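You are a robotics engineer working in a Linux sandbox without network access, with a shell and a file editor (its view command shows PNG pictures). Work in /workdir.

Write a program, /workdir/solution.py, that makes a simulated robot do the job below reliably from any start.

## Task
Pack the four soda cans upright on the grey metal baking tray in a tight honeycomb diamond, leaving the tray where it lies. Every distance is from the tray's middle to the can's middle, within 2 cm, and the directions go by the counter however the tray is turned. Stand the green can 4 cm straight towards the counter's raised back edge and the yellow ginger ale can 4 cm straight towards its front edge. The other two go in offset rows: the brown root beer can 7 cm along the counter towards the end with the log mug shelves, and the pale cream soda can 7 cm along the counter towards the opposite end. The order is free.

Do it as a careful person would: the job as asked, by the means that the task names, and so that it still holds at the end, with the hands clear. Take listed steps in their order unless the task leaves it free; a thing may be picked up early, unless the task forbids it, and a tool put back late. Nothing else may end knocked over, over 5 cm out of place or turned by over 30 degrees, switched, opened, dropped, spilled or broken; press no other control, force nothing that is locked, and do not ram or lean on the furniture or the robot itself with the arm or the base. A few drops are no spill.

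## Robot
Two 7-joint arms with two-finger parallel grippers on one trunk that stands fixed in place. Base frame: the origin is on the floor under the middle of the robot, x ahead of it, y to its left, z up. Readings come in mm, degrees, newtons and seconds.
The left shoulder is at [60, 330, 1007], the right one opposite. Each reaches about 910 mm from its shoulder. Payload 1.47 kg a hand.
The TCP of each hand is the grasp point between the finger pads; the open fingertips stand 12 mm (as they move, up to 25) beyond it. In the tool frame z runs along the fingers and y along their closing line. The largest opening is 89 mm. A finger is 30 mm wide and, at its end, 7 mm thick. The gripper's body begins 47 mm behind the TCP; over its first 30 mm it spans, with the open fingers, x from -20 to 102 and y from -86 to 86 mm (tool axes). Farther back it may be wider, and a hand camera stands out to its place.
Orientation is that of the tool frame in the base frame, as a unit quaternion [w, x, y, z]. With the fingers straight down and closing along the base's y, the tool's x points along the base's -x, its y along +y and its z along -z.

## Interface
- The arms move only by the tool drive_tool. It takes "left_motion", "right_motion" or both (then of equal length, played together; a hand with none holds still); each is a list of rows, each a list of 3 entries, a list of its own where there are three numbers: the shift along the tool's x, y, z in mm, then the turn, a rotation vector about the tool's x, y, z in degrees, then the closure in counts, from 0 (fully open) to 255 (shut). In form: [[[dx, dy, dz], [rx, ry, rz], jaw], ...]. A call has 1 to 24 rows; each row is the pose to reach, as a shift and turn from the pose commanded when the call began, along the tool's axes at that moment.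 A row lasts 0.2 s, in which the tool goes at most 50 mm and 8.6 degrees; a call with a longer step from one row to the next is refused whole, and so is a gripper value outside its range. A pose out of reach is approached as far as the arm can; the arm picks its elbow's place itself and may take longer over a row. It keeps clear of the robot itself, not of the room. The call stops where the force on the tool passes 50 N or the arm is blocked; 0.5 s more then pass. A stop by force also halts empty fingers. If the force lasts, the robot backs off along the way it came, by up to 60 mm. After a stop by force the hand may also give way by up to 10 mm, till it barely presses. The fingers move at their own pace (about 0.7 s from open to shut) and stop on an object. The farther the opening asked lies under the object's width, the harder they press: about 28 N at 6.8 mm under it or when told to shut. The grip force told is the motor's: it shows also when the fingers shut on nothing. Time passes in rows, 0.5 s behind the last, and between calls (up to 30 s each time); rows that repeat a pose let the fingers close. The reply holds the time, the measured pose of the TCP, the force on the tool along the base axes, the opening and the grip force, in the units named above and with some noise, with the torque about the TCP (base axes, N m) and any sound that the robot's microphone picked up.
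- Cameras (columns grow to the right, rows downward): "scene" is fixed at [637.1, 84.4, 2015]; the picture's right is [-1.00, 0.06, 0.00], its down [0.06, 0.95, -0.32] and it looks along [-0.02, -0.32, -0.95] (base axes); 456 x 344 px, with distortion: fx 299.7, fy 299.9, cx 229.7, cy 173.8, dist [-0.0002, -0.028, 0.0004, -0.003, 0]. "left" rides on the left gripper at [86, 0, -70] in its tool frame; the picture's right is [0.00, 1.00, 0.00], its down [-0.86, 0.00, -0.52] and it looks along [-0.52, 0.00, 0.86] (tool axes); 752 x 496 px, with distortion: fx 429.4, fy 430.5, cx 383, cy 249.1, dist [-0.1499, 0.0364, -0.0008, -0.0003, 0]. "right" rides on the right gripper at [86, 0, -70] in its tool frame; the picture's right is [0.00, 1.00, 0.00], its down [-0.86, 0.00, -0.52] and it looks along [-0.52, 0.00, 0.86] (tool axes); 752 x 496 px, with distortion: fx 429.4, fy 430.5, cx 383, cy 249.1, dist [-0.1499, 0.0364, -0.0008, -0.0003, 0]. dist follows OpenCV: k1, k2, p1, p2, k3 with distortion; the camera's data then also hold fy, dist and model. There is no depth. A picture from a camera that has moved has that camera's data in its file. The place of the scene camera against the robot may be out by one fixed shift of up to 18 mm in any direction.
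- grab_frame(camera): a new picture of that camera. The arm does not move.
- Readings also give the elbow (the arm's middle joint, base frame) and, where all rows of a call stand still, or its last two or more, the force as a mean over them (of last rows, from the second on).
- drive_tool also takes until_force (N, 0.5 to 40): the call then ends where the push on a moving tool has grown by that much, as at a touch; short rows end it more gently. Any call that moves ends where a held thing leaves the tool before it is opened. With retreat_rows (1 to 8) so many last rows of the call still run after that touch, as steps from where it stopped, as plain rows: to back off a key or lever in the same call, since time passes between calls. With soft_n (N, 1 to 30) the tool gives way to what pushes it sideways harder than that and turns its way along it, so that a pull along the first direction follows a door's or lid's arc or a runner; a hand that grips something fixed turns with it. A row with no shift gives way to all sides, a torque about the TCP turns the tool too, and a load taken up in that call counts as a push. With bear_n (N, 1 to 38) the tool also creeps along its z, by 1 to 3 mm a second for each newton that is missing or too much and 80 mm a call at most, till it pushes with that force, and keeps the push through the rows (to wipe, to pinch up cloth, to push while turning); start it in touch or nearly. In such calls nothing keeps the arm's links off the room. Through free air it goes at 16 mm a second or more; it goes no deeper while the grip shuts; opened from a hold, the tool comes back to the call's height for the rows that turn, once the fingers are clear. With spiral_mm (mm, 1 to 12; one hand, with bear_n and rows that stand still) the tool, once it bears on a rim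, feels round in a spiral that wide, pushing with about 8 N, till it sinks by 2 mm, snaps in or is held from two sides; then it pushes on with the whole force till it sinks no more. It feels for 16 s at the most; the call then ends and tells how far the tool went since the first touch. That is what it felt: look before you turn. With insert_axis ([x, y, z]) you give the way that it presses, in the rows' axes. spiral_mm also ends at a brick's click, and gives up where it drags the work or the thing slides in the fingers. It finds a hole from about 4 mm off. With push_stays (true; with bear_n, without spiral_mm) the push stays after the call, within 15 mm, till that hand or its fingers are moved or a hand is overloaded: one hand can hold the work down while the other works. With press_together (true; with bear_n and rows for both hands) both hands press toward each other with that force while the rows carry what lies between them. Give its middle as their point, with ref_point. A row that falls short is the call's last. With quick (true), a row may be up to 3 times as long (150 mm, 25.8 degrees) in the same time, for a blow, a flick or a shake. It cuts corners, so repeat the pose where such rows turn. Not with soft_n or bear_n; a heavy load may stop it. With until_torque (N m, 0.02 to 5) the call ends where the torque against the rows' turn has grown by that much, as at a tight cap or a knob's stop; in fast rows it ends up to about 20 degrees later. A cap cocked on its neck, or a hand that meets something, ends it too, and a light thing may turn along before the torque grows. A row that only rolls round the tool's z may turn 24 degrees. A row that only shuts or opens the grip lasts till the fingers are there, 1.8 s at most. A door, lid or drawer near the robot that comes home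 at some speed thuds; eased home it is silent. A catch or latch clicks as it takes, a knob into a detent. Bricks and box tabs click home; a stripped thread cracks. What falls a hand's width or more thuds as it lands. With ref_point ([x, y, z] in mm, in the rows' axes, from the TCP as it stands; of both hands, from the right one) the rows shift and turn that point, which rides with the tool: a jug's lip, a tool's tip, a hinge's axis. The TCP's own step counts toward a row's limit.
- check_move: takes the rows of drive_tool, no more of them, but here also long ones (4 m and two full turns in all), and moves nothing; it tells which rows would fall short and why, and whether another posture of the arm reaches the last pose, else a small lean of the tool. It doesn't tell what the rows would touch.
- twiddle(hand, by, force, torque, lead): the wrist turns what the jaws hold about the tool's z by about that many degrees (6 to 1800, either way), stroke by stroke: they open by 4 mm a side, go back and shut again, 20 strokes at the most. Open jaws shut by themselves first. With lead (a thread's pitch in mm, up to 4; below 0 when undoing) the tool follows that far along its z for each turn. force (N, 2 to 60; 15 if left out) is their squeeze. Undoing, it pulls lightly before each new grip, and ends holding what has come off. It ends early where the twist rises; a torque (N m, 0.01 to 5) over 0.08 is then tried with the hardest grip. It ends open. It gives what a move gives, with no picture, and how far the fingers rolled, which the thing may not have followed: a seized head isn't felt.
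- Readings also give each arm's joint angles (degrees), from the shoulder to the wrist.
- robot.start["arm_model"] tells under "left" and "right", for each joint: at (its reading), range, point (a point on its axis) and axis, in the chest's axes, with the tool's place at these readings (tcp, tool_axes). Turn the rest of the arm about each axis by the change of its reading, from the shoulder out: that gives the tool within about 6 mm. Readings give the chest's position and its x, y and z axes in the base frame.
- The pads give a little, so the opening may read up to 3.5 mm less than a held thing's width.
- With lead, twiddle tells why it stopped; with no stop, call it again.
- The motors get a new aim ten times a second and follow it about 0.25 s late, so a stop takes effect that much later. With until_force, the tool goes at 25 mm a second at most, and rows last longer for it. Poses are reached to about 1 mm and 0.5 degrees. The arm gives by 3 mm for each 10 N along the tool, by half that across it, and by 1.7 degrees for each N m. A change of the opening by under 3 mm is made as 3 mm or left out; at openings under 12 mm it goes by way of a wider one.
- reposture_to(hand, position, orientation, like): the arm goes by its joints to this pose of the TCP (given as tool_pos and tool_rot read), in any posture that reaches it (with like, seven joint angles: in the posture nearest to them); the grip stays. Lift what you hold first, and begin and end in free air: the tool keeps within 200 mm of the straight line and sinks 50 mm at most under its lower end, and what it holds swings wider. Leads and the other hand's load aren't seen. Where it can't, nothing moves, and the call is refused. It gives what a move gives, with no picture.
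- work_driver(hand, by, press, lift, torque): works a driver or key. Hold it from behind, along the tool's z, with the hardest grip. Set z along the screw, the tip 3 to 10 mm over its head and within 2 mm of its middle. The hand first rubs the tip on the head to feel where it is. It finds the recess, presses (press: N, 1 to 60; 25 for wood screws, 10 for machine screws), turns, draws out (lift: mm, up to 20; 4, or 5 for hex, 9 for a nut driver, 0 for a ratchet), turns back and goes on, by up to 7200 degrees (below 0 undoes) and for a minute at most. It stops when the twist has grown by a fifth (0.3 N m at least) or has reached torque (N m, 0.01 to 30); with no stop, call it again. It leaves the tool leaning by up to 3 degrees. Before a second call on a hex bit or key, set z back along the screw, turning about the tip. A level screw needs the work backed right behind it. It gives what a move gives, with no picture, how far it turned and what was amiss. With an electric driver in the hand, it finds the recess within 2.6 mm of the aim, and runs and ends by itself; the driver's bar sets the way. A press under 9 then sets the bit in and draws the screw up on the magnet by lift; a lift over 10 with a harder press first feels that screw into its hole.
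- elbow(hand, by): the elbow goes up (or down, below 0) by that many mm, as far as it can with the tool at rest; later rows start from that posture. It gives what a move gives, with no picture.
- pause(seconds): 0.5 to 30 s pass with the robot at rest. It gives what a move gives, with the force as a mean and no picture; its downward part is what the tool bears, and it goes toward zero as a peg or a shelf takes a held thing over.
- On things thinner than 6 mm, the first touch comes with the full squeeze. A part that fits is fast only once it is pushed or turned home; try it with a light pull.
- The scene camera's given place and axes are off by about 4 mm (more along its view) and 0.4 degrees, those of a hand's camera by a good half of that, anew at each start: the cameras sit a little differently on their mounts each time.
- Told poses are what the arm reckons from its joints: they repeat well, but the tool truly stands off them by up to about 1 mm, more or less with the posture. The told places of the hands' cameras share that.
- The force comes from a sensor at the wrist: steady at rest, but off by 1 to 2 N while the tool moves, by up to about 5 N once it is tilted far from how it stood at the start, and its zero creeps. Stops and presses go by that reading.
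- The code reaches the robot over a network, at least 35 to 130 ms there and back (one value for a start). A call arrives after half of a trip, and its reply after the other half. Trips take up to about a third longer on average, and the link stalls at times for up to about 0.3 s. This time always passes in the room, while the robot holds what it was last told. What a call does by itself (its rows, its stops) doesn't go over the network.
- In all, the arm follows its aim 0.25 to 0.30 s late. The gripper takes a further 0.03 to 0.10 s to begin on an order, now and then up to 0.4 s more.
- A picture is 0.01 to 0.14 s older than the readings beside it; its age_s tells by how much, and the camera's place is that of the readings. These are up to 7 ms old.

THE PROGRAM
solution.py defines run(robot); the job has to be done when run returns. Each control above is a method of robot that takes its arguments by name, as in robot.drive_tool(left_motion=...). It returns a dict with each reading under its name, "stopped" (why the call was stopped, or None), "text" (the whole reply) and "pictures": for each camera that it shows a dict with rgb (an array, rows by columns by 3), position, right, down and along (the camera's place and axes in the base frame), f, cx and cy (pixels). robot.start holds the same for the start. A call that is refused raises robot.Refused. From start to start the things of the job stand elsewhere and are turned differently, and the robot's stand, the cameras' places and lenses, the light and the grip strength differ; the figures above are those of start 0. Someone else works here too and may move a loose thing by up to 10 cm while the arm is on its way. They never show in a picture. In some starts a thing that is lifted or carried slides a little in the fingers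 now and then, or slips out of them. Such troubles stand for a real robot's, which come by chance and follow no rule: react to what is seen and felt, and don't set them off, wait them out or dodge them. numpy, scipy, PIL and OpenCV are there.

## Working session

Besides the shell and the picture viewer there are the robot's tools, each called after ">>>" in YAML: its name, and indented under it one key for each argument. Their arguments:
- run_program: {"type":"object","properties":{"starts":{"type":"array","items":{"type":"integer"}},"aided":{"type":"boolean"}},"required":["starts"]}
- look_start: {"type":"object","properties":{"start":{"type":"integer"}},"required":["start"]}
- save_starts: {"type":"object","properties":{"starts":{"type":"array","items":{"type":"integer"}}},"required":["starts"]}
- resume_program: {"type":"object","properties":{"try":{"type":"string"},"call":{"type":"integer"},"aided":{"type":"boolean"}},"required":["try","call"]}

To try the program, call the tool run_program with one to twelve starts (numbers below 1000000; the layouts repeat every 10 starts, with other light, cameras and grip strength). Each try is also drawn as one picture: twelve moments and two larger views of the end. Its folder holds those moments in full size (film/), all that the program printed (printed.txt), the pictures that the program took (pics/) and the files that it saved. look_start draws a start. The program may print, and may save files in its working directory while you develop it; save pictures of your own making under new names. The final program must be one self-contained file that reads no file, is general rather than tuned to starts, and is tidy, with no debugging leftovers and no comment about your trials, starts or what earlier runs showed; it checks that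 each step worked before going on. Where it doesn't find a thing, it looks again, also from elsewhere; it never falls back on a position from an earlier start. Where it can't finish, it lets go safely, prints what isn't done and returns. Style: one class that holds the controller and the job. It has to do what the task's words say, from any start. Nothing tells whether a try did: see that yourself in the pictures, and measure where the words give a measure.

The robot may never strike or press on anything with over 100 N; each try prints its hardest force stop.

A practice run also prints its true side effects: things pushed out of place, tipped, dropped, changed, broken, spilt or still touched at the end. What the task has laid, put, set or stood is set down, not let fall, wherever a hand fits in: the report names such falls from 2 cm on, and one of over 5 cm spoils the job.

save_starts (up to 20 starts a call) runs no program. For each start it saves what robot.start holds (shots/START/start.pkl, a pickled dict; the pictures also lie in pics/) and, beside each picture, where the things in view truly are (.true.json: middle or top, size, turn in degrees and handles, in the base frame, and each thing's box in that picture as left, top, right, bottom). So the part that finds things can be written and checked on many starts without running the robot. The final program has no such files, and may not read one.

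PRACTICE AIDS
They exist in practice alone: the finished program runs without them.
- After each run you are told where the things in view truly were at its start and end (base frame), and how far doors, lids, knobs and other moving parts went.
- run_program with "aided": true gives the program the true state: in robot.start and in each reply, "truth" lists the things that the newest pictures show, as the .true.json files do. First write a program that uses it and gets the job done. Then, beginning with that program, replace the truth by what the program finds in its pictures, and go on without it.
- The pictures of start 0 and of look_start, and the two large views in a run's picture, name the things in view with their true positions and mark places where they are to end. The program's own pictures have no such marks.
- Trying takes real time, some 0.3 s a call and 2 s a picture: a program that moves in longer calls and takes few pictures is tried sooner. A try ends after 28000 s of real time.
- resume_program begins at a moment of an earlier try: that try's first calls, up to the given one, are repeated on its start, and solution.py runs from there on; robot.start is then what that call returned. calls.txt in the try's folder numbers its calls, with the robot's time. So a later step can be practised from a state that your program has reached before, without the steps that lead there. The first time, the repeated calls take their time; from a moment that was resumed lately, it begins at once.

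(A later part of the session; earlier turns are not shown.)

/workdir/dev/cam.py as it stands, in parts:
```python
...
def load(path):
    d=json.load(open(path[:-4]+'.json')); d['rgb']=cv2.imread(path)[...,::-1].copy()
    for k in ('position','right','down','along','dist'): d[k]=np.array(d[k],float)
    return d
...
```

View /workdir/pics/a.png

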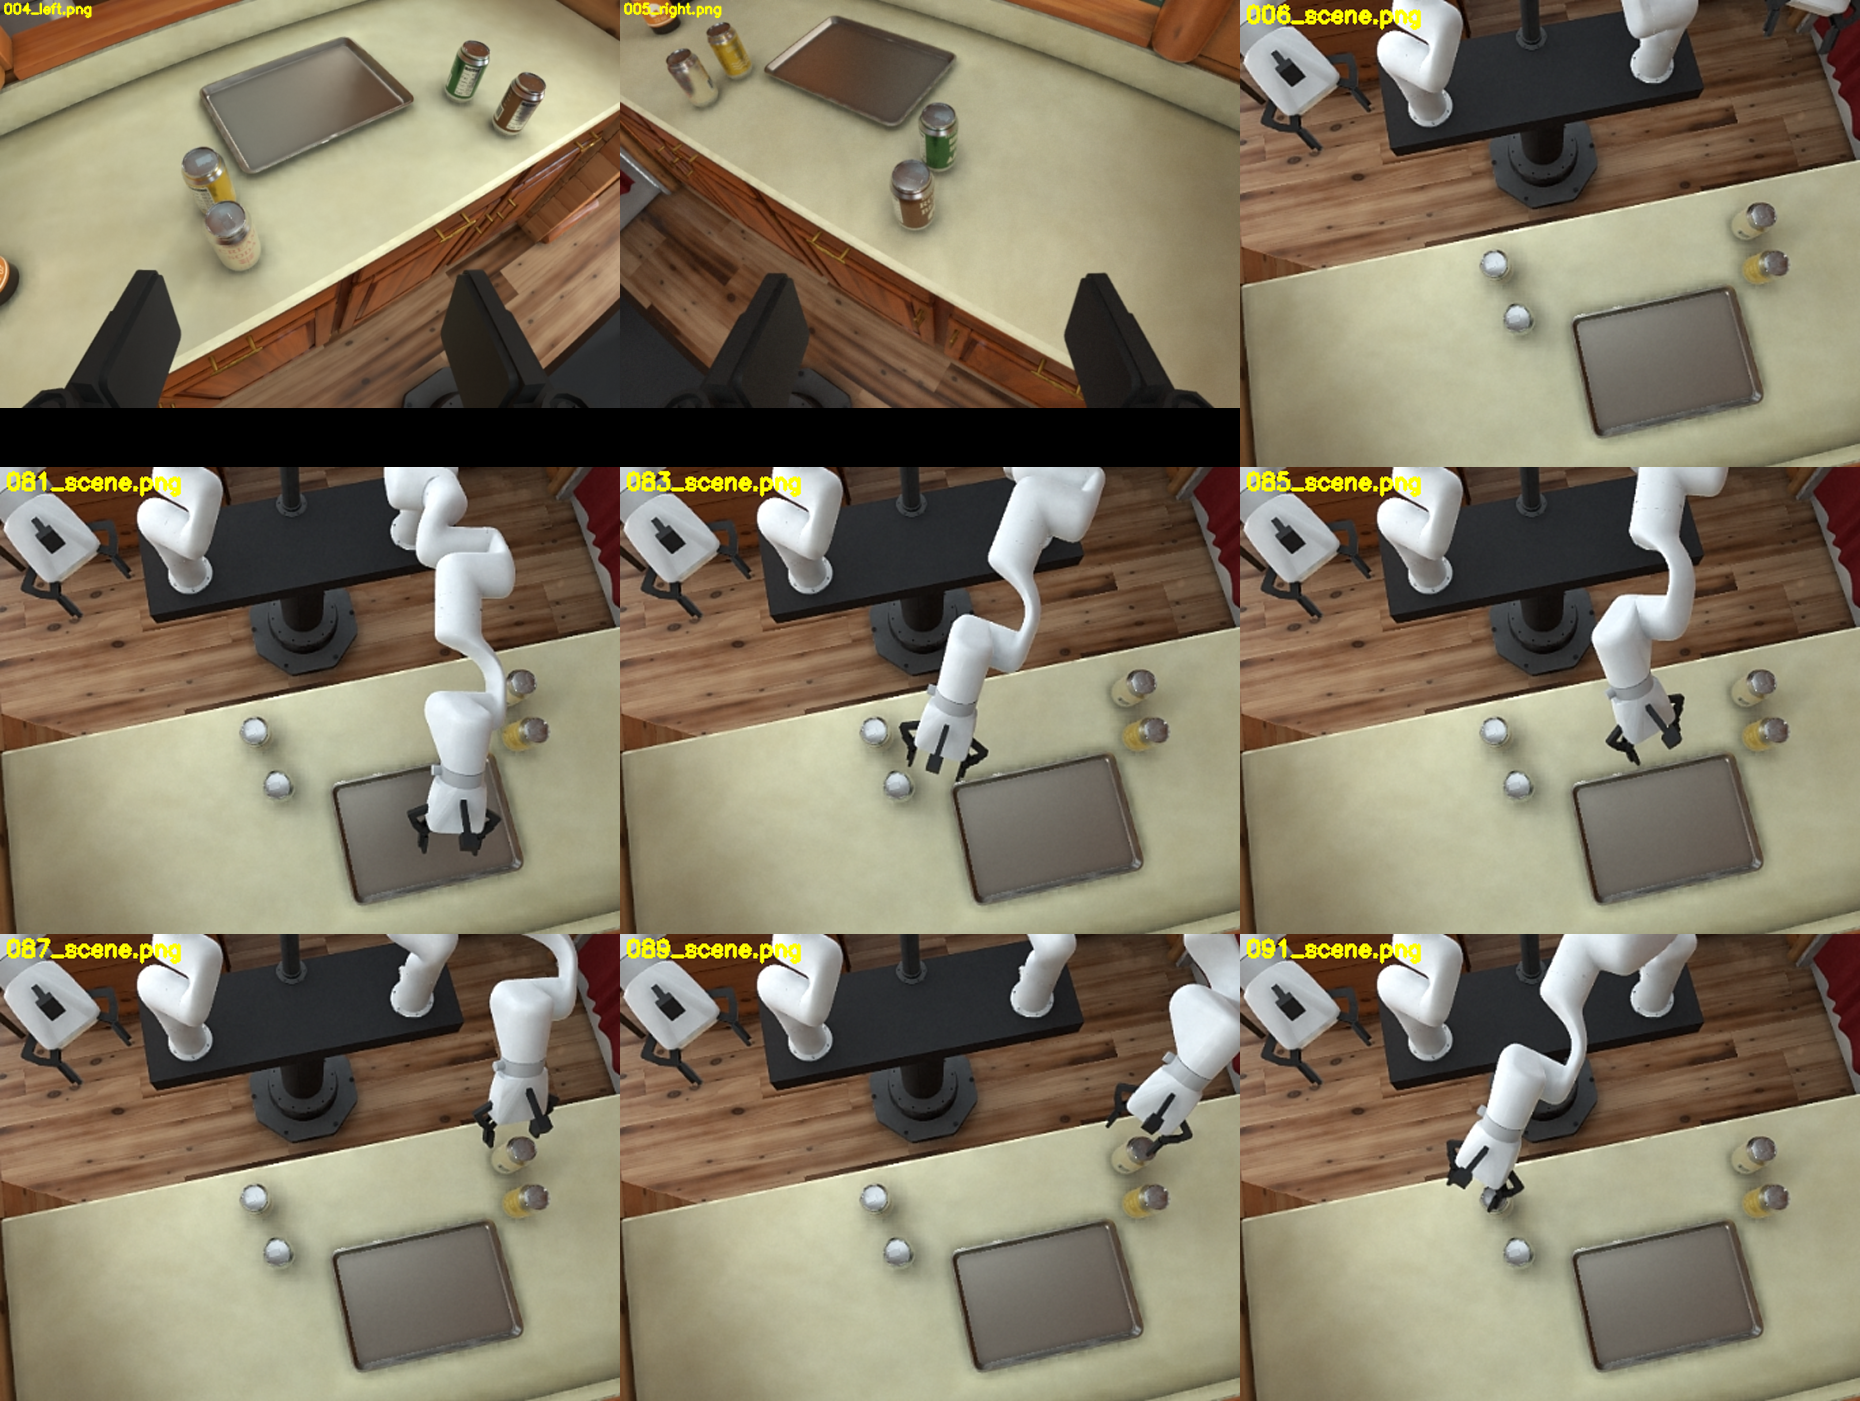

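```bash
cd /workdir; mkdir -p src; cat > src/00_head.py <<'EOF'
"""Pack four soda cans upright on a baking tray in a honeycomb diamond.

Lengths are in mm and angles in degrees, in the robot's base frame.
"""
from functools import cache
from itertools import combinations, permutations, product
from types import SimpleNamespace

import cv2
import numpy as np
from scipy import ndimage, sparse
from scipy.optimize import least_squares
from scipy.sparse.csgraph import dijkstra
from scipy.spatial.transform import Rotation

# The room and its things.
COUNTER_Z = 910.0
CAN_RADIUS, CAN_HEIGHT, LID_RADIUS = 33.0, 122.0, 27.0
LID_Z = COUNTER_Z + CAN_HEIGHT
TRAY_HALF, TRAY_CORNER, RIM_HEIGHT = np.array([130.0, 190.0]), 20.0, 18.0

# Places from the tray's middle, in packing order: (towards the raised back edge,
# towards the mug shelves). Facing the back edge, the shelves are at the left end.
# Each place lies a few mm outwards, which leaves room for a finger between cans.
PLACES = {"green": (43.0, 0.0), "root beer": (0.0, 74.0),
          "cream soda": (0.0, -74.0), "ginger ale": (-43.0, 0.0)}
IN_PLACE = 13.0

# The robot.
SIDES = {"left": 1.0, "right": -1.0}
ARM_LENGTH, WRIST_TO_TCP, WRIST_OFFSET = 648.9, 247.0, 76.0
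WIDEST, NARROW = 88.9, 76.0

# A grip is (dip of the fingers under the level, depth of the TCP under the lid).
GRIPS = list(product((55, 50, 45, 40, 35, 30, 25, 20), (32, 21)))
AXIS_AHEAD = 8.0
CARRY_LIFT = 35.0
YAWS = np.arange(-80.0, 81.0, 8.0)
CELL = 14.0


def heading(yaw):
    """Level unit vectors (..., 2) that point along yaw."""
    return np.stack([np.cos(np.radians(yaw)), np.sin(np.radians(yaw))], -1)


def turned(xy, yaw):
    """The level vectors xy, turned by yaw."""
    xy, (c, s) = np.asarray(xy, float), np.moveaxis(heading(yaw), -1, 0)
    return np.stack([c * xy[..., 0] - s * xy[..., 1], s * xy[..., 0] + c * xy[..., 1]], -1)


def bearing(xy):
    return np.degrees(np.arctan2(xy[..., 1], xy[..., 0]))


def length(vectors):
    return np.linalg.norm(vectors, axis=-1)


def at_height(xy, z):
    xy = np.asarray(xy, float)
    return np.concatenate([xy, np.broadcast_to(z, xy.shape[:-1])[..., None]], -1)


def tool_axes(yaw, dip):
    """Fingers along yaw, dipped under the level, closing level, the camera on top."""
    return Rotation.from_euler("ZYX", [yaw, dip - 90.0, 180.0], degrees=True).as_matrix()


EOF
cat > src/30_plan.py <<'EOF'
    # ---------------------------------------------------------------- planning

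    @staticmethod
    def hand_spheres(opening):
        """Spheres (x, y, z, radius) in the tool frame that make up hand and forearm."""
        half = opening / 2
        swing = np.arcsin((half - 9.0) / 55.0)
        out = 55.0 * np.cos(swing) - 42.0
        pivot, heel = (half + 11, out - 34), (half + 26, out - 49)
        bend = (35 + 50.5 * np.sin(swing + 0.4), 50.5 * np.cos(swing + 0.4) - 91)
        bars = [((half + 3.5, out + 9), (half + 3.5, out - 23), 12.5, 3.5),
                ((half + 9, out + 1), (half + 9, out - 26), 4.0, 3.5),
                (pivot, (20, -76), 9.0, 6.0), (pivot, heel, 4.0, 7.0),
                (heel, bend, 1.0, 7.5), (bend, (35, -91), 1.0, 7.5)]
        bars += [((0, z), (43, z), x, 10.0)
                 for z, x in ((-57, 13), (-72, 18), (-88, 21), (-105, 24), (-125, 27), (-145, 29))]
        spheres = [(x, side * y, z, radius) for a, b, wide, radius in bars
                   for y, z in np.linspace(a, b, 5)
                   for x in np.linspace(-wide, wide, 1 + int(wide // 4)) * (wide >= 4)
                   for side in (-1, 1)]
        spheres += [(0, 0, z, 44) for z in (-175, -210, -245)]
        spheres += [(-WRIST_OFFSET, y, -WRIST_TO_TCP, 54) for y in (-40, 0, 40, 80)]
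        spheres += [(-WRIST_OFFSET - 0.3 * back, y, -WRIST_TO_TCP - back, 54)
                    for back in (50, 100, 150) for y in (0, 40, 80)]
        return np.array(spheres, float)

    @staticmethod
    def way_out(grip):
        """Steps (back, up) that take the open fingers from a can to above its lid."""
        return np.array([(0.0, 0.0), (0.0, grip[1] + 6.0), (22.0, grip[1] + 48.0)])

    @cache
    def footprint(self, grip, opening):
        """Map of the gap between the hand and another can, by that can's place.

        The hand either comes and goes with that opening or (None) carries a can.
        """
        if opening is None:
            spheres, steps = self.hand_spheres(2 * CAN_RADIUS), [(0.0, CARRY_LIFT - 10)]
        else:
            way = self.way_out(grip)
            spheres, steps = self.hand_spheres(opening), [way[0], way[1:].mean(0)]
        centres = spheres[:, :3] @ tool_axes(0, grip[0]).T - (AXIS_AHEAD, 0, grip[1])
        cells = np.moveaxis(np.mgrid[-520:124:4.0, -220:224:4.0], 0, -1)
        gap = np.minimum(length(cells) - 2 * CAN_RADIUS, 40.0)
        for back, up in steps:
            for (x, y, z), radius in zip(centres + (-back, 0, up), spheres[:, 3]):
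                if z - radius < 20:
                    aside = np.hypot(cells[..., 0] - x, cells[..., 1] - y) - CAN_RADIUS
                    aside = np.hypot(np.maximum(aside, 0), 2 * z) if z > 0 else aside
                    gap = np.minimum(gap, aside - radius * (1 if z < 0 else 1 + z / np.maximum(aside, 1) * 0))
        return gap

EOF
echo
```

```text
(no output)
```

```bash
cd /workdir; python3 - <<'EOF'
s=open('src/30_plan.py').read()
s=s[:s.index("        gap = np.minimum(length(cells)")]
s+='''        gap = np.minimum(length(cells) - 2 * CAN_RADIUS, AMPLE)
        for back, up in steps:
            for (x, y, z), radius in zip(centres + (-back, 0, up), spheres[:, 3]):
                if z - radius < AMPLE:
                    aside = np.hypot(cells[..., 0] - x, cells[..., 1] - y) - CAN_RADIUS
                    gap = np.minimum(gap, np.hypot(np.maximum(aside, 0), max(z, 0)) - radius)
        return gap

    def room(self, grip, opening, xy, yaw, others):
        """Least gap to the other cans while the hand is at a can that stands at xy."""
        gap = np.full(np.broadcast_shapes(np.shape(xy)[:-1], np.shape(yaw)), AMPLE)
        for other in others:
            cell = (turned(other - xy, -yaw) + (520, 220)).reshape(-1, 2).T / 4
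            found = ndimage.map_coordinates(self.footprint(grip, opening), cell, order=1, cval=AMPLE)
            gap = np.minimum(gap, found.reshape(gap.shape))
        return gap

    @staticmethod
    def grip_point(grip, xy, yaw, up=0.0, back=0.0):
        """Where the TCP is when the hand grips a can at xy, then goes up and back."""
        return at_height(xy - (AXIS_AHEAD + back) * heading(yaw), LID_Z - grip[1] + up)

    def slack(self, hand, tcp, yaw, dip):
        """How much farther the arm could stretch than this pose needs."""
        fingers = at_height(np.cos(np.radians(dip)) * heading(yaw), -np.sin(np.radians(dip)))
        wrist = tcp - WRIST_TO_TCP * fingers - self.shoulder[hand]
        along = (wrist * fingers).sum(-1)
        across = length(wrist - along[..., None] * fingers)
        return ARM_LENGTH - np.hypot(along, across - WRIST_OFFSET)

    def strain(self, hand, grip, opening, xy, yaw, others):
        """Cost of a pose by its gaps, its reach and the wrist's twist; inf if unfit."""
        back, up = (0.0, CARRY_LIFT) if opening is None else self.way_out(grip)[-1]
        slack = np.minimum(*(self.slack(hand, self.grip_point(grip, xy, yaw, *step), yaw, grip[0])
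                             for step in ((CARRY_LIFT + 5, 0.0), (up, back))))
        gap = self.room(grip, opening, xy, yaw, others)
        twist = np.abs(yaw - bearing(xy - self.shoulder[hand][:2]))
        cost = (((AMPLE - gap) / 5) ** 2 + (np.maximum(35 - slack, 0) / 12) ** 2
                + (twist / 30) ** 2)
        return np.where((gap > LEAST_GAP) & (slack > 5) & (twist < 62), cost, np.inf)

    def stances(self, hand, grip, xy, others):
        """Cost, for each of YAWS, of taking or leaving a can at xy (..., 2)."""
        xy = np.asarray(xy)[..., None, :]
        awkward = (abs(grip[0] - 45) / 12) ** 2 + (32 - grip[1]) / 5
        return self.strain(hand, grip, NARROW, xy, YAWS, others) + awkward

    def route(self, hand, grip, start, start_costs, goal, others):
        """Cheapest low way for a held can round the others: (cost, rows of x, y, yaw)."""
        low = np.minimum(start, goal) - (230, 130)
        high = np.maximum(start, goal) + (130, 130)
        first, last = np.floor((low - goal) / CELL), np.ceil((high - goal) / CELL)
        xy = goal + CELL * np.moveaxis(np.mgrid[first[0]:last[0] + 1, first[1]:last[1] + 1], 0, -1)
        cost = 1 + self.strain(hand, grip, None, xy[:, :, None], YAWS, others) / 6
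        margin = self.inland(xy)
        cost += ((np.maximum(70 - margin, 0) / 20) ** 2)[..., None]
        cost[margin < min(40, self.inland(start) - CELL)] = np.inf
        origin = tuple(np.round((start - goal) / CELL - first).astype(int))
        cost[origin] = np.minimum(cost[origin], 10)

        node = np.arange(cost.size).reshape(cost.shape)
        edges = [(np.full(len(YAWS), cost.size), node[origin], start_costs + 0.01)]
        for step in product((-1, 0, 1), repeat=3):
            if any(step):
                a = tuple(slice(max(-s, 0), n - max(s, 0)) for s, n in zip(step, cost.shape))
                b = tuple(slice(max(s, 0), n - max(-s, 0)) for s, n in zip(step, cost.shape))
                weight = 0.05 * length(step) * (cost[a] + cost[b])
                edges.append((node[a].ravel(), node[b].ravel(), weight.ravel()))
        tails, heads, weights = map(np.concatenate, zip(*edges))
        fit = np.isfinite(weights)
        graph = sparse.csr_matrix((weights[fit], (tails[fit], heads[fit])), (cost.size + 1,) * 2)
        spent, previous = dijkstra(graph, indices=cost.size, return_predecessors=True)

        ends = node[tuple(-first.astype(int))]
        totals = spent[ends] + self.stances(hand, grip, goal, others)
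        if not np.isfinite(totals.min()):
            return np.inf, None
        chain = [ends[totals.argmin()]]
        while previous[chain[-1]] != cost.size:
            chain.append(previous[chain[-1]])
        i, j, k = np.unravel_index(chain[::-1], cost.shape)
        path = np.column_stack([xy[i, j], YAWS[k]])
        path = np.vstack([[*start, path[0, 2]], path[1:-1], path[-1]])
        for _ in range(2):
            path[1:-1] = (path[:-2] + 2 * path[1:-1] + path[2:]) / 4
        return totals.min(), path

    def plan_move(self, start, goal, others):
        """The best way for one hand to take a can from start to goal, or None."""
        options = []
        for hand, grip in product(SIDES, GRIPS):
            take, leave = self.stances(hand, grip, np.array([start, goal]), others)
            options.append((take.min() + leave.min(), hand, grip, take))
        best = None
        for bound, hand, grip, take in sorted(options, key=lambda option: option[0])[:6]:
            if not np.isfinite(bound) or best is not None and bound + 2 > best.cost:
                break
            cost, path = self.route(hand, grip, start, take, goal, others)
            if path is not None and (best is None or cost < best.cost):
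                best = SimpleNamespace(cost=cost, hand=hand, grip=grip, path=path, goal=goal)
        return best

    def free_spots(self, others):
        """Places round the tray or on its floor where a can may stand for a while."""
        grid = np.mgrid[-360:121:24.0, -336:337:24.0].reshape(2, -1).T
        spots = self.tray.xy + turned(grid, self.counter.yaw)
        free = (np.abs(self.off_tray(spots) + 6) > CAN_RADIUS + 20) & (self.inland(spots) > 70)
        for other in others:
            free &= length(spots - other) > 2 * CAN_RADIUS + 35
        return spots[free]

    def rank_spots(self, spots, start, goal, others):
        """The spots that a can gets to from start, best first for going on to goal."""
        there, onward = np.full((2, len(spots)), np.inf)
        for hand, grip in product(SIDES, GRIPS):
            take, leave = self.stances(hand, grip, np.array([start, goal]), others).min(-1)
            if np.isfinite(min(take, leave)):
                between = self.stances(hand, grip, spots, others).min(-1)
                there, onward = np.minimum(there, take + between), np.minimum(onward, between + leave)
        cost = there + np.minimum(onward, 100) + (length(spots - start) + length(spots - goal)) / 100
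        return [spots[k] for k in np.argsort(cost) if np.isfinite(cost[k])]

    def plan_trip(self, start, goal, others):
        """Moves that get a can to goal: one, or two with a new grip between; else None."""
        direct = self.plan_move(start, goal, others)
        if direct and direct.cost < EASY:
            return [direct]
        for spot in self.rank_spots(self.free_spots(others), start, goal, others)[:3]:
            moves = [self.plan_move(start, spot, others), self.plan_move(spot, goal, others)]
            if all(moves) and (not direct or max(move.cost for move in moves) + 5 < direct.cost):
                return moves
        return direct and [direct]

    def plan_aside(self, name, trip):
        """A move that takes this can out of the way of the trip, or None."""
        start, others = self.cans[name], self.others(name)
        spots = self.free_spots(others)
        for move in trip:
            xy, yaws = move.path[:, None, :2], move.path[:, None, 2]
            for opening, part in ((None, slice(None)), (WIDEST, [0, -1])):
                gap = self.room(move.grip, opening, xy[part] - spots, yaws[part], [np.zeros(2)])
                spots = spots[gap.min(0) > AMPLE - 4]
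        for spot in self.rank_spots(spots, start, self.place_of(name), others)[:4]:
            if move := self.plan_move(start, spot, others):
                return move
        return None

    def plan_next(self, name):
        """The next move towards packing this can: (which can to move, the move)."""
        start, goal = self.cans[name], self.place_of(name)
        rest = [other for other in reversed(self.cans) if other != name]
        for count in range(len(rest) + 1):
            for gone in combinations(rest, count):
                if trip := self.plan_trip(start, goal, self.others(name, *gone)):
                    if not gone:
                        return name, trip[0]
                    for other in gone:
                        if move := self.plan_aside(other, trip):
                            return other, move
        return name, None

    def others(self, *names):
        return [xy for name, xy in self.cans.items() if name not in names]

    def place_of(self, name):
        return self.tray.xy + turned(PLACES[name], self.counter.yaw)

    def inland(self, xy):
        """Distance of xy behind the counter's front edge."""
        return xy @ heading(self.counter.yaw) - self.counter.front

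    def off_tray(self, xy):
        """Distance of xy from the tray's outline; below 0 inside it."""
        over = np.abs(turned(xy - self.tray.xy, -self.tray.yaw)) - TRAY_HALF
        return length(np.maximum(over, 0)) + np.minimum(over.max(-1), 0)

'''
open('src/30_plan.py','w').write(s)
h=open('src/00_head.py').read()
h=h.replace("CELL = 14.0\n","CELL = 14.0\nLEAST_GAP, AMPLE = 3.0, 22.0\nEASY = 25.0\n")
open('src/00_head.py','w').write(h)
EOF
cat > dev/simplan.py <<'EOF'
import sys,json,time,numpy as np
src=open('src/00_head.py').read()+"class P:\n"+open('src/30_plan.py').read()
exec(src)
def make(i,rng=None):
    t=json.load(open(f'shots/{i}/pics/000_scene.true.json'))['things']
    p=planner
    p.tray=SimpleNamespace(xy=np.array(t[1]['top'][:2]),yaw=0.)
    p.counter=SimpleNamespace(yaw=0.,front=550. if i==2 else 500.)
    p.cans={n:np.array(t[k]['centre'][:2]) for n,k in (('green',0),('root beer',3),('cream soda',4),('ginger ale',2))}
    return p
planner=P(); planner.shoulder={'left':np.array([60,330,1007.]),'right':np.array([60,-330,1007.])}
def solve(p,verbose=True):
    for step in range(16):
        todo=[n for n in PLACES if length(p.cans[n]-p.place_of(n))>IN_PLACE]
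        if not todo: return step
        t=time.time(); n,m=p.plan_next(todo[0])
        if m is None: print('   STUCK',n,p.cans,p.tray); return -1
        o=p.others(n)
        if verbose: print(f'   {n:11s} {m.hand:5s} {m.grip} {m.path[0].round()} -> {m.path[-1].round()} final={length(m.goal-p.place_of(n))<1} cost {m.cost:.1f} gaps {p.room(m.grip,NARROW,m.path[[0,-1],:2],m.path[[0,-1],2],o).round()} {p.room(m.grip,None,m.path[:,:2],m.path[:,2],o).min():.0f} len {length(np.diff(m.path[:,:2],axis=0)).sum():.0f} {time.time()-t:.1f}s')
        p.cans[n]=m.goal
    print('   LOOP'); return -2
if __name__=='__main__':
    for i in range(10):
        p=make(i); print(i,p.tray.xy); solve(p)
EOF
python3 dev/simplan.py
```

```text
0 [ 819. -131.]
   green       right (50, 32) [ 720. -408.    0.] -> [ 862. -131.   16.] final=True cost 7.3 gaps [13. 22.] 22 len 318 1.8s
   root beer   right (40, 32) [ 599. -410.   -8.] -> [819. -57. -16.] final=True cost 5.9 gaps [22. 18.] 17 len 437 0.3s
   cream soda  right (45, 32) [602. 165.  40.] -> [ 819. -205.   24.] final=True cost 3.9 gaps [22. 19.] 17 len 438 0.3s
   ginger ale  right (45, 32) [720. 152.  32.] -> [ 776. -131.    0.] final=True cost 9.0 gaps [22.  9.] 12 len 307 0.1s
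1 [871. 119.]
   green       left  (30, 32) [ 720. -183.  -72.] -> [914. 119. -16.] final=True cost 8.7 gaps [22. 22.] 22 len 371 0.2s
   root beer   left  (45, 32) [ 598. -209.  -40.] -> [871. 193. -24.] final=True cost 4.4 gaps [22. 19.] 17 len 499 0.2s
   cream soda  left  (30, 32) [613. 381.   0.] -> [871.  45.   8.] final=True cost 11.5 gaps [22. 13.] 14 len 430 0.2s
   ginger ale  left  (45, 32) [720. 377.   0.] -> [828. 119.   0.] final=True cost 8.8 gaps [22.  9.] 12 len 298 0.1s
2 [786. -10.]
   green       right (50, 32) [ 701. -272.    0.] -> [829. -10.  24.] final=True cost 8.2 gaps [13. 22.] 22 len 297 0.0s
   root beer   left  (45, 32) [ 579. -270.  -48.] -> [786.  64. -24.] final=True cost 4.1 gaps [22. 19.] 17 len 423 0.2s
   cream soda  right (45, 32) [579. 270.  48.] -> [786. -84.  24.] final=True cost 4.2 gaps [22. 19.] 17 len 436 0.2s
   ginger ale  left  (45, 32) [709. 280.  -8.] -> [743. -10.   0.] final=True cost 9.6 gaps [22.  9.] 12 len 313 0.1s
3 [ 795. -195.]
   green       right (55, 32) [ 720. -456.    0.] -> [ 838. -195.    8.] final=True cost 4.3 gaps [18. 22.] 22 len 298 0.0s
   root beer   right (45, 32) [ 600. -469.  -16.] -> [ 795. -121.  -16.] final=True cost 5.2 gaps [22. 18.] 17 len 424 0.2s
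   cream soda  right (45, 32) [627.  99.  32.] -> [ 795. -269.   24.] final=True cost 3.9 gaps [22. 19.] 17 len 420 0.1s
   ginger ale  right (45, 32) [720. 104.  32.] -> [ 752. -195.    0.] final=True cost 8.9 gaps [22.  9.] 12 len 321 0.1s
4 [762.  23.]
   green       right (50, 32) [ 720. -245.    0.] -> [805.  23.  24.] final=True cost 4.2 gaps [17. 22.] 22 len 284 0.0s
   root beer   left  (45, 32) [ 590. -235.  -48.] -> [762.  97. -24.] final=True cost 3.3 gaps [22. 19.] 17 len 391 0.1s
   cream soda  right (45, 32) [580. 296.  48.] -> [762. -51.  24.] final=True cost 3.5 gaps [22. 19.] 17 len 409 0.1s
   ginger ale  left  (45, 32) [720. 315.   0.] -> [719.  23.   0.] final=True cost 9.6 gaps [22.  9.] 12 len 328 0.1s
5 [763.  26.]
   green       right (50, 32) [ 720. -255.    0.] -> [806.  26.  24.] final=True cost 4.6 gaps [17. 22.] 22 len 301 0.0s
   root beer   left  (45, 32) [ 590. -245.  -48.] -> [763. 100. -24.] final=True cost 3.4 gaps [22. 19.] 17 len 398 0.1s
   cream soda  right (45, 32) [595. 310.  48.] -> [763. -48.  24.] final=True cost 3.6 gaps [22. 19.] 17 len 415 0.1s
   ginger ale  left  (45, 32) [731. 294.  -8.] -> [720.  26.   0.] final=True cost 9.4 gaps [22.  9.] 12 len 306 0.1s
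6 [812.  28.]
   green       right (55, 32) [ 720. -259.   -8.] -> [788. -92.  16.] final=False cost 5.9 gaps [14. 22.] 22 len 184 0.2s
   green       left  (40, 32) [788. -92. -32.] -> [855.  28. -24.] final=True cost 1.7 gaps [22. 22.] 22 len 140 0.0s
   root beer   left  (45, 32) [ 607. -247.  -48.] -> [812. 102. -24.] final=True cost 3.6 gaps [22. 19.] 17 len 418 0.1s
   cream soda  right (40, 32) [607. 306.  48.] -> [812. -46.  24.] final=True cost 3.9 gaps [22. 19.] 17 len 428 0.1s
   ginger ale  left  (45, 32) [720. 301.   0.] -> [769.  28.   0.] final=True cost 9.3 gaps [22.  9.] 12 len 298 0.1s
7 [ 730. -175.]
   green       right (50, 32) [ 720. -459.    8.] -> [ 773. -175.    8.] final=True cost 3.5 gaps [18. 22.] 22 len 302 0.1s
   root beer   right (45, 32) [ 591. -485.  -16.] -> [ 730. -101.  -16.] final=True cost 5.5 gaps [22. 18.] 17 len 432 0.2s
   cream soda  right (45, 32) [590.  91.  40.] -> [ 730. -249.   24.] final=True cost 3.5 gaps [22. 19.] 17 len 382 0.1s
   ginger ale  right (45, 32) [720. 101.  32.] -> [ 687. -175.    0.] final=True cost 9.1 gaps [22.  9.] 12 len 317 0.1s
8 [801.  54.]
   green       right (40, 21) [ 720. -242.    0.] -> [844.  54.  24.] final=True cost 18.2 gaps [11. 22.] 22 len 334 0.1s
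   root beer   left  (45, 32) [ 590. -232.  -48.] -> [801. 128. -24.] final=True cost 3.7 gaps [22. 19.] 17 len 429 0.1s
   cream soda  right (45, 32) [590. 308.  48.] -> [801. -20.  24.] final=True cost 3.3 gaps [22. 19.] 17 len 407 0.1s
   ginger ale  left  (45, 32) [709. 302.   0.] -> [758.  54.   0.] final=True cost 9.0 gaps [22.  9.] 12 len 273 0.0s
9 [ 762. -223.]
   green       right (50, 32) [ 720. -497.   -8.] -> [ 805. -223.    8.] final=True cost 3.5 gaps [18. 22.] 22 len 296 0.1s
   root beer   right (45, 32) [ 590. -487.  -16.] -> [ 762. -149.  -16.] final=True cost 4.9 gaps [22. 18.] 17 len 404 0.1s
   cream soda  right (45, 32) [590.  53.  32.] -> [ 762. -297.   24.] final=True cost 3.9 gaps [22. 19.] 17 len 405 0.1s
   ginger ale  right (45, 32) [698.  41.  24.] -> [ 719. -223.    0.] final=True cost 8.7 gaps [22.  9.] 12 len 287 0.1s
```

```bash
cd /workdir; cat > src/10_motion.py <<'EOF'
class CanPacker:
    """Finds the tray and the cans, plans the moves and makes them."""

    def __init__(self, robot):
        self.robot = robot
        self.readings = robot.start
        self.shoulder = {hand: np.add(robot.start["chest position"],
                                      robot.start["arm_model"][hand]["point"][0])
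                         for hand in SIDES}
        self.opening = dict.fromkeys(SIDES, WIDEST)
        self.counter = None
        self.tray = None
        self.cans = {}

    # ------------------------------------------------------------------ motion

    def pose(self, hand):
        axes = Rotation.from_quat(np.roll(self.readings[f"{hand}_tool_rot"], -1)).as_matrix()
        return np.array(self.readings[f"{hand}_tool_pos"], float), axes

    def width(self, hand):
        return self.readings[f"{hand}_grip_width"]

    def play(self, hand, poses, **options):
        """Drive through the poses, one a row. False if the robot stopped on the way."""
        jaw = int(round(255 * (1 - self.opening[hand] / WIDEST)))
        for first in range(0, len(poses), 24):
            origin, axes = self.pose(hand)
            rows = [[((tcp - origin) @ axes).tolist(),
                     Rotation.from_matrix(axes.T @ aim).as_rotvec(degrees=True).tolist(), jaw]
                    for tcp, aim in poses[first:first + 24]]
            self.readings = self.robot.drive_tool(**{f"{hand}_motion": rows}, **options)
            if self.readings["stopped"]:
                return False
        return True

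    def glide(self, hand, poses, step=20.0, **options):
        """Go through the poses at step mm a row. True if the hand got to the last."""
        poses = [self.pose(hand), *poses]
        points = np.array([tcp for tcp, _ in poses])
        turns = Rotation.from_matrix([axes for _, axes in poses])
        rows = np.maximum(length(np.diff(points, axis=0)) / step,
                          np.degrees((turns[:-1].inv() * turns[1:]).magnitude()) / min(step / 5, 7))
        marks = np.concatenate([[0], np.cumsum(rows + 1e-6)])
        times = np.linspace(0, marks[-1], int(np.ceil(marks[-1])) + 1)[1:]
        way = zip(interp1d(marks, points, axis=0)(times), Slerp(marks, turns)(times).as_matrix())
        moved = self.play(hand, [*way, poses[-1]], **options)
        return moved and length(self.pose(hand)[0] - points[-1]) < 8

    def set_opening(self, hand, opening):
        self.opening[hand] = opening
        self.play(hand, [self.pose(hand)] * 2)

    def watch_pose(self, hand, middle):
        tcp = np.array([450.0, SIDES[hand] * 340.0, COUNTER_Z + 430])
        return tcp, tool_axes(0.8 * float(bearing(middle - tcp[:2] + (60, 0))), 34.0)

    def repose(self, hand, tcp, axes):
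        """Go to a pose in free air by the joints, ending with the elbow up."""
        turn = -SIDES[hand] * float(bearing(tcp - 250 * axes[:, 2] - self.shoulder[hand]))
        self.readings = self.robot.reposture_to(
            hand=hand, position=tcp.tolist(),
            orientation=np.roll(Rotation.from_matrix(axes).as_quat(), 1).tolist(),
            like=[turn, -25.0, 0.0, 115.0, 0.0, 55.0, 0.0])

EOF
sed -i 's/^from scipy.optimize/from scipy.interpolate import interp1d\nfrom scipy.optimize/; s/import Rotation$/import Rotation, Slerp/' src/00_head.py
cat > dev/aided_tail.py <<'EOF'
    def snap(self, cam, tag):
        r = self.robot.grab_frame(camera=cam)
        self.n = getattr(self, 'n', 0) + 1
        self.truth = r['truth']
        pic = dict(r['pictures'][cam])
        ok, pic['rgb'] = cv2.imencode('.png', pic['rgb'])
        for th in r['truth']:
            if th['name'] == 'baking sheet':
                self.tray = SimpleNamespace(xy=np.array(th['top'][:2]), yaw=th['yaw'] - 90)
        seen = [th for th in r['truth'] if th['name'] == 'soda can']
        if not self.cans:
            assert len(seen) == 4
            s = sorted((np.array(t['centre'][:2]) for t in seen), key=lambda p: p[1])
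            a, b = sorted(s[:2], key=lambda p: -p[0]), sorted(s[2:], key=lambda p: -p[0])
            self.cans = {'green': a[0], 'root beer': a[1], 'cream soda': b[1], 'ginger ale': b[0]}
            self.z = {}
        if seen:
            names = list(self.cans)
            from scipy.optimize import linear_sum_assignment
            C = np.array([[length(self.cans[n] - t['centre'][:2]) ** .5 for n in names] for t in seen])
            for i, j in zip(*linear_sum_assignment(C)):
                if length(self.cans[names[j]] - seen[i]['centre'][:2]) > 12: print('   moved', names[j], self.cans[names[j]], seen[i])
                self.cans[names[j]] = np.array(seen[i]['centre'][:2]); self.z[names[j]] = (seen[i]['centre'][2], seen[i]['tilt'])
        pickle.dump(dict(pic=pic, cam=cam, tag=tag, truth=r['truth'], cans=dict(self.cans), z=dict(self.z), tray=(self.tray.xy, self.tray.yaw) if self.tray else None,
                         readings={k: v for k, v in self.readings.items() if k not in ('pictures', 'truth', 'text')}), open(f'd{self.n:03d}_{tag}_{cam}.pkl', 'wb'))

    def survey(self):
        self.snap('scene', 'survey')
        for h in SIDES: self.snap(h, 'survey')

    def do(self, name, m):
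        h, g = m.hand, m.grip
        o = 'left' if h == 'right' else 'right'
        P = lambda xy, yaw, up=0., back=0.: (self.grip_point(g, np.asarray(xy), yaw, up, back), tool_axes(yaw, g[0]))
        xy, yaw = m.path[0, :2], m.path[0, 2]
        way = self.way_out(g)
        self.opening[h] = WIDEST
        ok = self.glide(h, [P(xy, yaw, way[2][1] + 60, 60), P(xy, yaw, way[2][1], way[2][0])], 40)
        self.snap(h, 'hover')
        print('  hover', ok, self.readings[h + '_joint angles'], self.readings['time'])
        if length(self.cans[name] - xy) > 15: return
        self.opening[h] = 86 if self.room(g, WIDEST, xy, yaw, self.others(name)) > 6 else 80
        ok = self.glide(h, [P(xy, yaw, way[1][1]), P(xy, yaw)], 8, until_force=8)
        print('  down', ok, self.readings['stopped'], (self.pose(h)[0] - P(xy, yaw)[0]).round(1), self.readings['time'])
        self.snap(h, 'around')
        if length(self.cans[name] - xy) > 15:
            self.glide(h, [P(xy, yaw, u, b) for b, u in way[1:]]); return
        self.set_opening(h, 0)
        print('  grip', self.width(h), self.readings[h + '_grasp_force'], self.readings[h + '_contact_force'])
        ok = self.glide(h, [P(xy, yaw, CARRY_LIFT)], 10)
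        self.snap(h, 'held')
        print('  lift', ok, self.readings['stopped'], self.width(h), self.readings[h + '_contact_force'], self.z[name], self.cans[name], self.readings['time'])
        half = len(m.path) // 2
        for part in (m.path[:half], m.path[half:]):
            if not ok: break
            ok = self.glide(h, [P(p[:2], p[2], CARRY_LIFT) for p in part], 20)
            self.cans[name] = part[-1, :2]
            self.snap(h, 'held')
            print('  carry', ok, self.readings['stopped'], self.width(h), self.readings[h + '_contact_force'], self.z[name], self.cans[name], part[-1], self.readings[h + '_joint angles'], self.readings['time'])
        self.snap(o, 'idle')
        if not ok:
            print(self.readings['text'])
            self.set_opening(h, WIDEST); p, R = self.pose(h); self.glide(h, [(p + (0, 0, 80), R)]); self.snap(h, 'lost'); return
        xy, yaw = m.path[-1, :2], m.path[-1, 2]
        ok = self.glide(h, [P(xy, yaw, -8)], 3, until_force=5)
        print('  set', ok, self.readings['stopped'], (self.pose(h)[0] - P(xy, yaw)[0]).round(1), self.readings[h + '_contact_force'], self.readings['time'])
        self.set_opening(h, NARROW)
        print('  open', self.width(h), (self.pose(h)[0] - P(xy, yaw)[0]).round(1))
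        ok = self.glide(h, [P(xy, yaw, u, b) for b, u in way[1:]], 12)
        self.snap(h, 'left')
        print('  left', ok, self.cans[name], xy, self.z[name], self.readings['time'])

    def run(self):
        self.counter = SimpleNamespace(yaw=0., front=500.)
        self.snap('scene', 'start')
        if min(c[0] for c in self.cans.values()) < 579.5: self.counter.front = 550.
        mid = self.tray.xy - (60, 0)
        for h in SIDES:
            self.repose(h, *self.watch_pose(h, mid)); print(self.readings[h + '_joint angles'], self.readings['stopped'])
        for step in range(9):
            self.survey()
            if any(t > 20 for _, t in self.z.values()): print('tipped', self.z); break
            todo = [n for n in PLACES if length(self.cans[n] - self.place_of(n)) > IN_PLACE]
            if not todo: break
            name, m = self.plan_next(todo[0])
            print(name, m.hand, m.grip, m.path[0].round(), m.path[-1].round())
            self.do(name, m)
            p, R = self.pose(m.hand); self.opening[m.hand] = WIDEST
            self.glide(m.hand, [(p + (-40, 0, 50), R), self.watch_pose(m.hand, mid)], 40)
        print('END', {n: (self.cans[n] - self.place_of(n)).round() for n in PLACES}, self.readings['time'])

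import pickle
def run(robot):
    CanPacker(robot).run()
EOF
cat src/00_head.py src/10_motion.py src/30_plan.py dev/aided_tail.py > solution.py
```

```text
(no output)
```

>>> run_program:
  starts: [0]
  aided: true

```text
start 0: the program ran to its end; ended at 132 s after 86 calls; force stops 0; side effects: none; picture: runs/008_start0/film.png
truly, at the start (base frame, mm): soda can middle [720.0, -408.0, 971.0], turned 0.0 degrees; baking sheet top [819.0, -131.0, 914.0], turned 90.0 degrees; soda can middle [720.0, 152.0, 971.0], turned 0.0 degrees; soda can middle [599.0, -410.0, 971.0], turned -9.0 degrees; soda can middle [602.0, 165.0, 971.0], turned -8.0 degrees
truly, at the end (base frame, mm): soda can middle [862.0, -130.0, 975.0], turned 16.0 degrees; baking sheet top [819.0, -131.0, 914.0], turned 90.0 degrees; soda can middle [776.0, -131.0, 975.0], turned -32.0 degrees; soda can middle [818.0, -56.0, 975.0], turned -18.0 degrees; soda can middle [819.0, -204.0, 975.0], turned -23.0 degrees
truly, parts that move: sideboard right drawer slides from 0 (shut) to 384 (open) mm: 0 at the start, 0 to 0 on the way, 0 at the end; sideboard left drawer slides from 0 (shut) to 384 (open) mm: 0 at the start, 0 to 0 on the way, 0 at the end; coffee cabinet right drawer slides from 0 (shut) to 384 (open) mm: 0 at the start, 0 to 0 on the way, 0 at the end
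rue None [ 0.3 -0.4 -0.7] 49.1
  grip 66.1 28.5 [0.3, 0.2, 0.0]
  lift True None 66.1 [-0.3, 0.6, -3.4] (1006.0, 0) [ 599. -409.] 52.5
  carry True None 66.1 [-0.1, 0.3, -3.5] (1007.0, 1) [ 757. -238.] [ 757.75 -239.      0.  ] [7.6, 16.8, -2.1, 107.0, -32.3, 7.4, 36.2] 56.1
  carry True None 66.1 [0.1, -0.1, -4.1] (1006.0, 0) [818. -56.] [819. -57. -16.] [31.1, 44.6, -8.6, 60.2, -39.1, 42.6, 64.3] 59.5
  set False stopped in row 14 (right hand): the force on the tool changed by as much as was asked; the commanded pose now lies on the row's line, as far along as the tool got [0.1 0.2 4.1] [0.1, 0.4, -1.7] 63.4
  open 75.6 [0.1 0.2 4.1]
  left True [818. -56.] [819. -57.] (975.0, 0) 67.0
cream soda right (45, 32) [602. 165.  40.] [ 819. -205.   24.]
  hover True [55.8, 16.7, -14.4, 98.6, 3.7, 20.3, 1.1] 75.4
  down True None [-0.3  0.5  0.2] 80.1
  grip 65.5 27.7 [0.0, -1.3, 1.5]
  lift True None 65.5 [0.4, -0.1, -3.4] (1003.0, 0) [601. 166.] 84.2
  carry True None 65.5 [-0.1, 0.3, -3.6] (1006.0, 0) [679.  -8.] [679.   -9.   26.5] [40.9, 16.3, -14.0, 106.3, 8.8, 13.1, -5.3] 87.3
  carry True None 65.5 [0.5, 0.1, -3.9] (1005.0, 0) [ 819. -204.] [ 819. -205.   24.] [11.1, 30.7, -4.0, 82.9, 31.5, 25.5, -39.3] 90.9
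  set False stopped in row 14 (right hand): the force on the tool changed by as much as was asked; the commanded pose now lies on the row's line, as far along as the tool got [ 0.2 -0.1  4.9] [0.4, 0.2, -1.6] 94.8
  open 75.9 [-0.4 -0.   5.4]
  left True [ 819. -204.] [ 819. -205.] (975.0, 0) 98.3
ginger ale right (45, 32) [720. 152.  32.] [ 776. -131.    0.]
  hover True [22.8, 36.0, 20.6, 70.6, -26.8, 31.7, 20.0] 106.6
  down True None [-0.2 -0.7  0.1] 111.1
  grip 65.5 28.0 [1.4, -0.3, 0.5]
  lift True None 65.5 [0.4, -0.1, -3.6] (1005.0, 0) [720. 154.] 115.0
  carry True None 65.5 [0.4, 0.1, -3.8] (1007.0, 0) [721.   9.] [720.    9.   26.5] [9.0, 25.7, 20.5, 93.7, -22.7, 17.8, 15.9] 117.7
  carry True None 65.5 [-0.1, 0.1, -3.9] (1006.0, 0) [ 776. -130.] [ 776. -131.    0.] [15.6, 25.4, 1.6, 90.5, -33.0, 23.8, 42.6] 120.7
  set False stopped in row 14 (right hand): the force on the tool changed by as much as was asked; the commanded pose now lies on the row's line, as far along as the tool got [-0.1 -0.1  4.1] [0.7, 0.0, -1.5] 124.6
  open 76.3 [-0.6  0.3  4.1]
  left True [ 776. -131.] [ 776. -131.] (975.0, 0) 128.2
END {'green': array([0., 1.]), 'root beer': array([-1.,  1.]), 'cream soda': array([0., 1.]), 'ginger ale': array([0., 0.])} 131.8
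```

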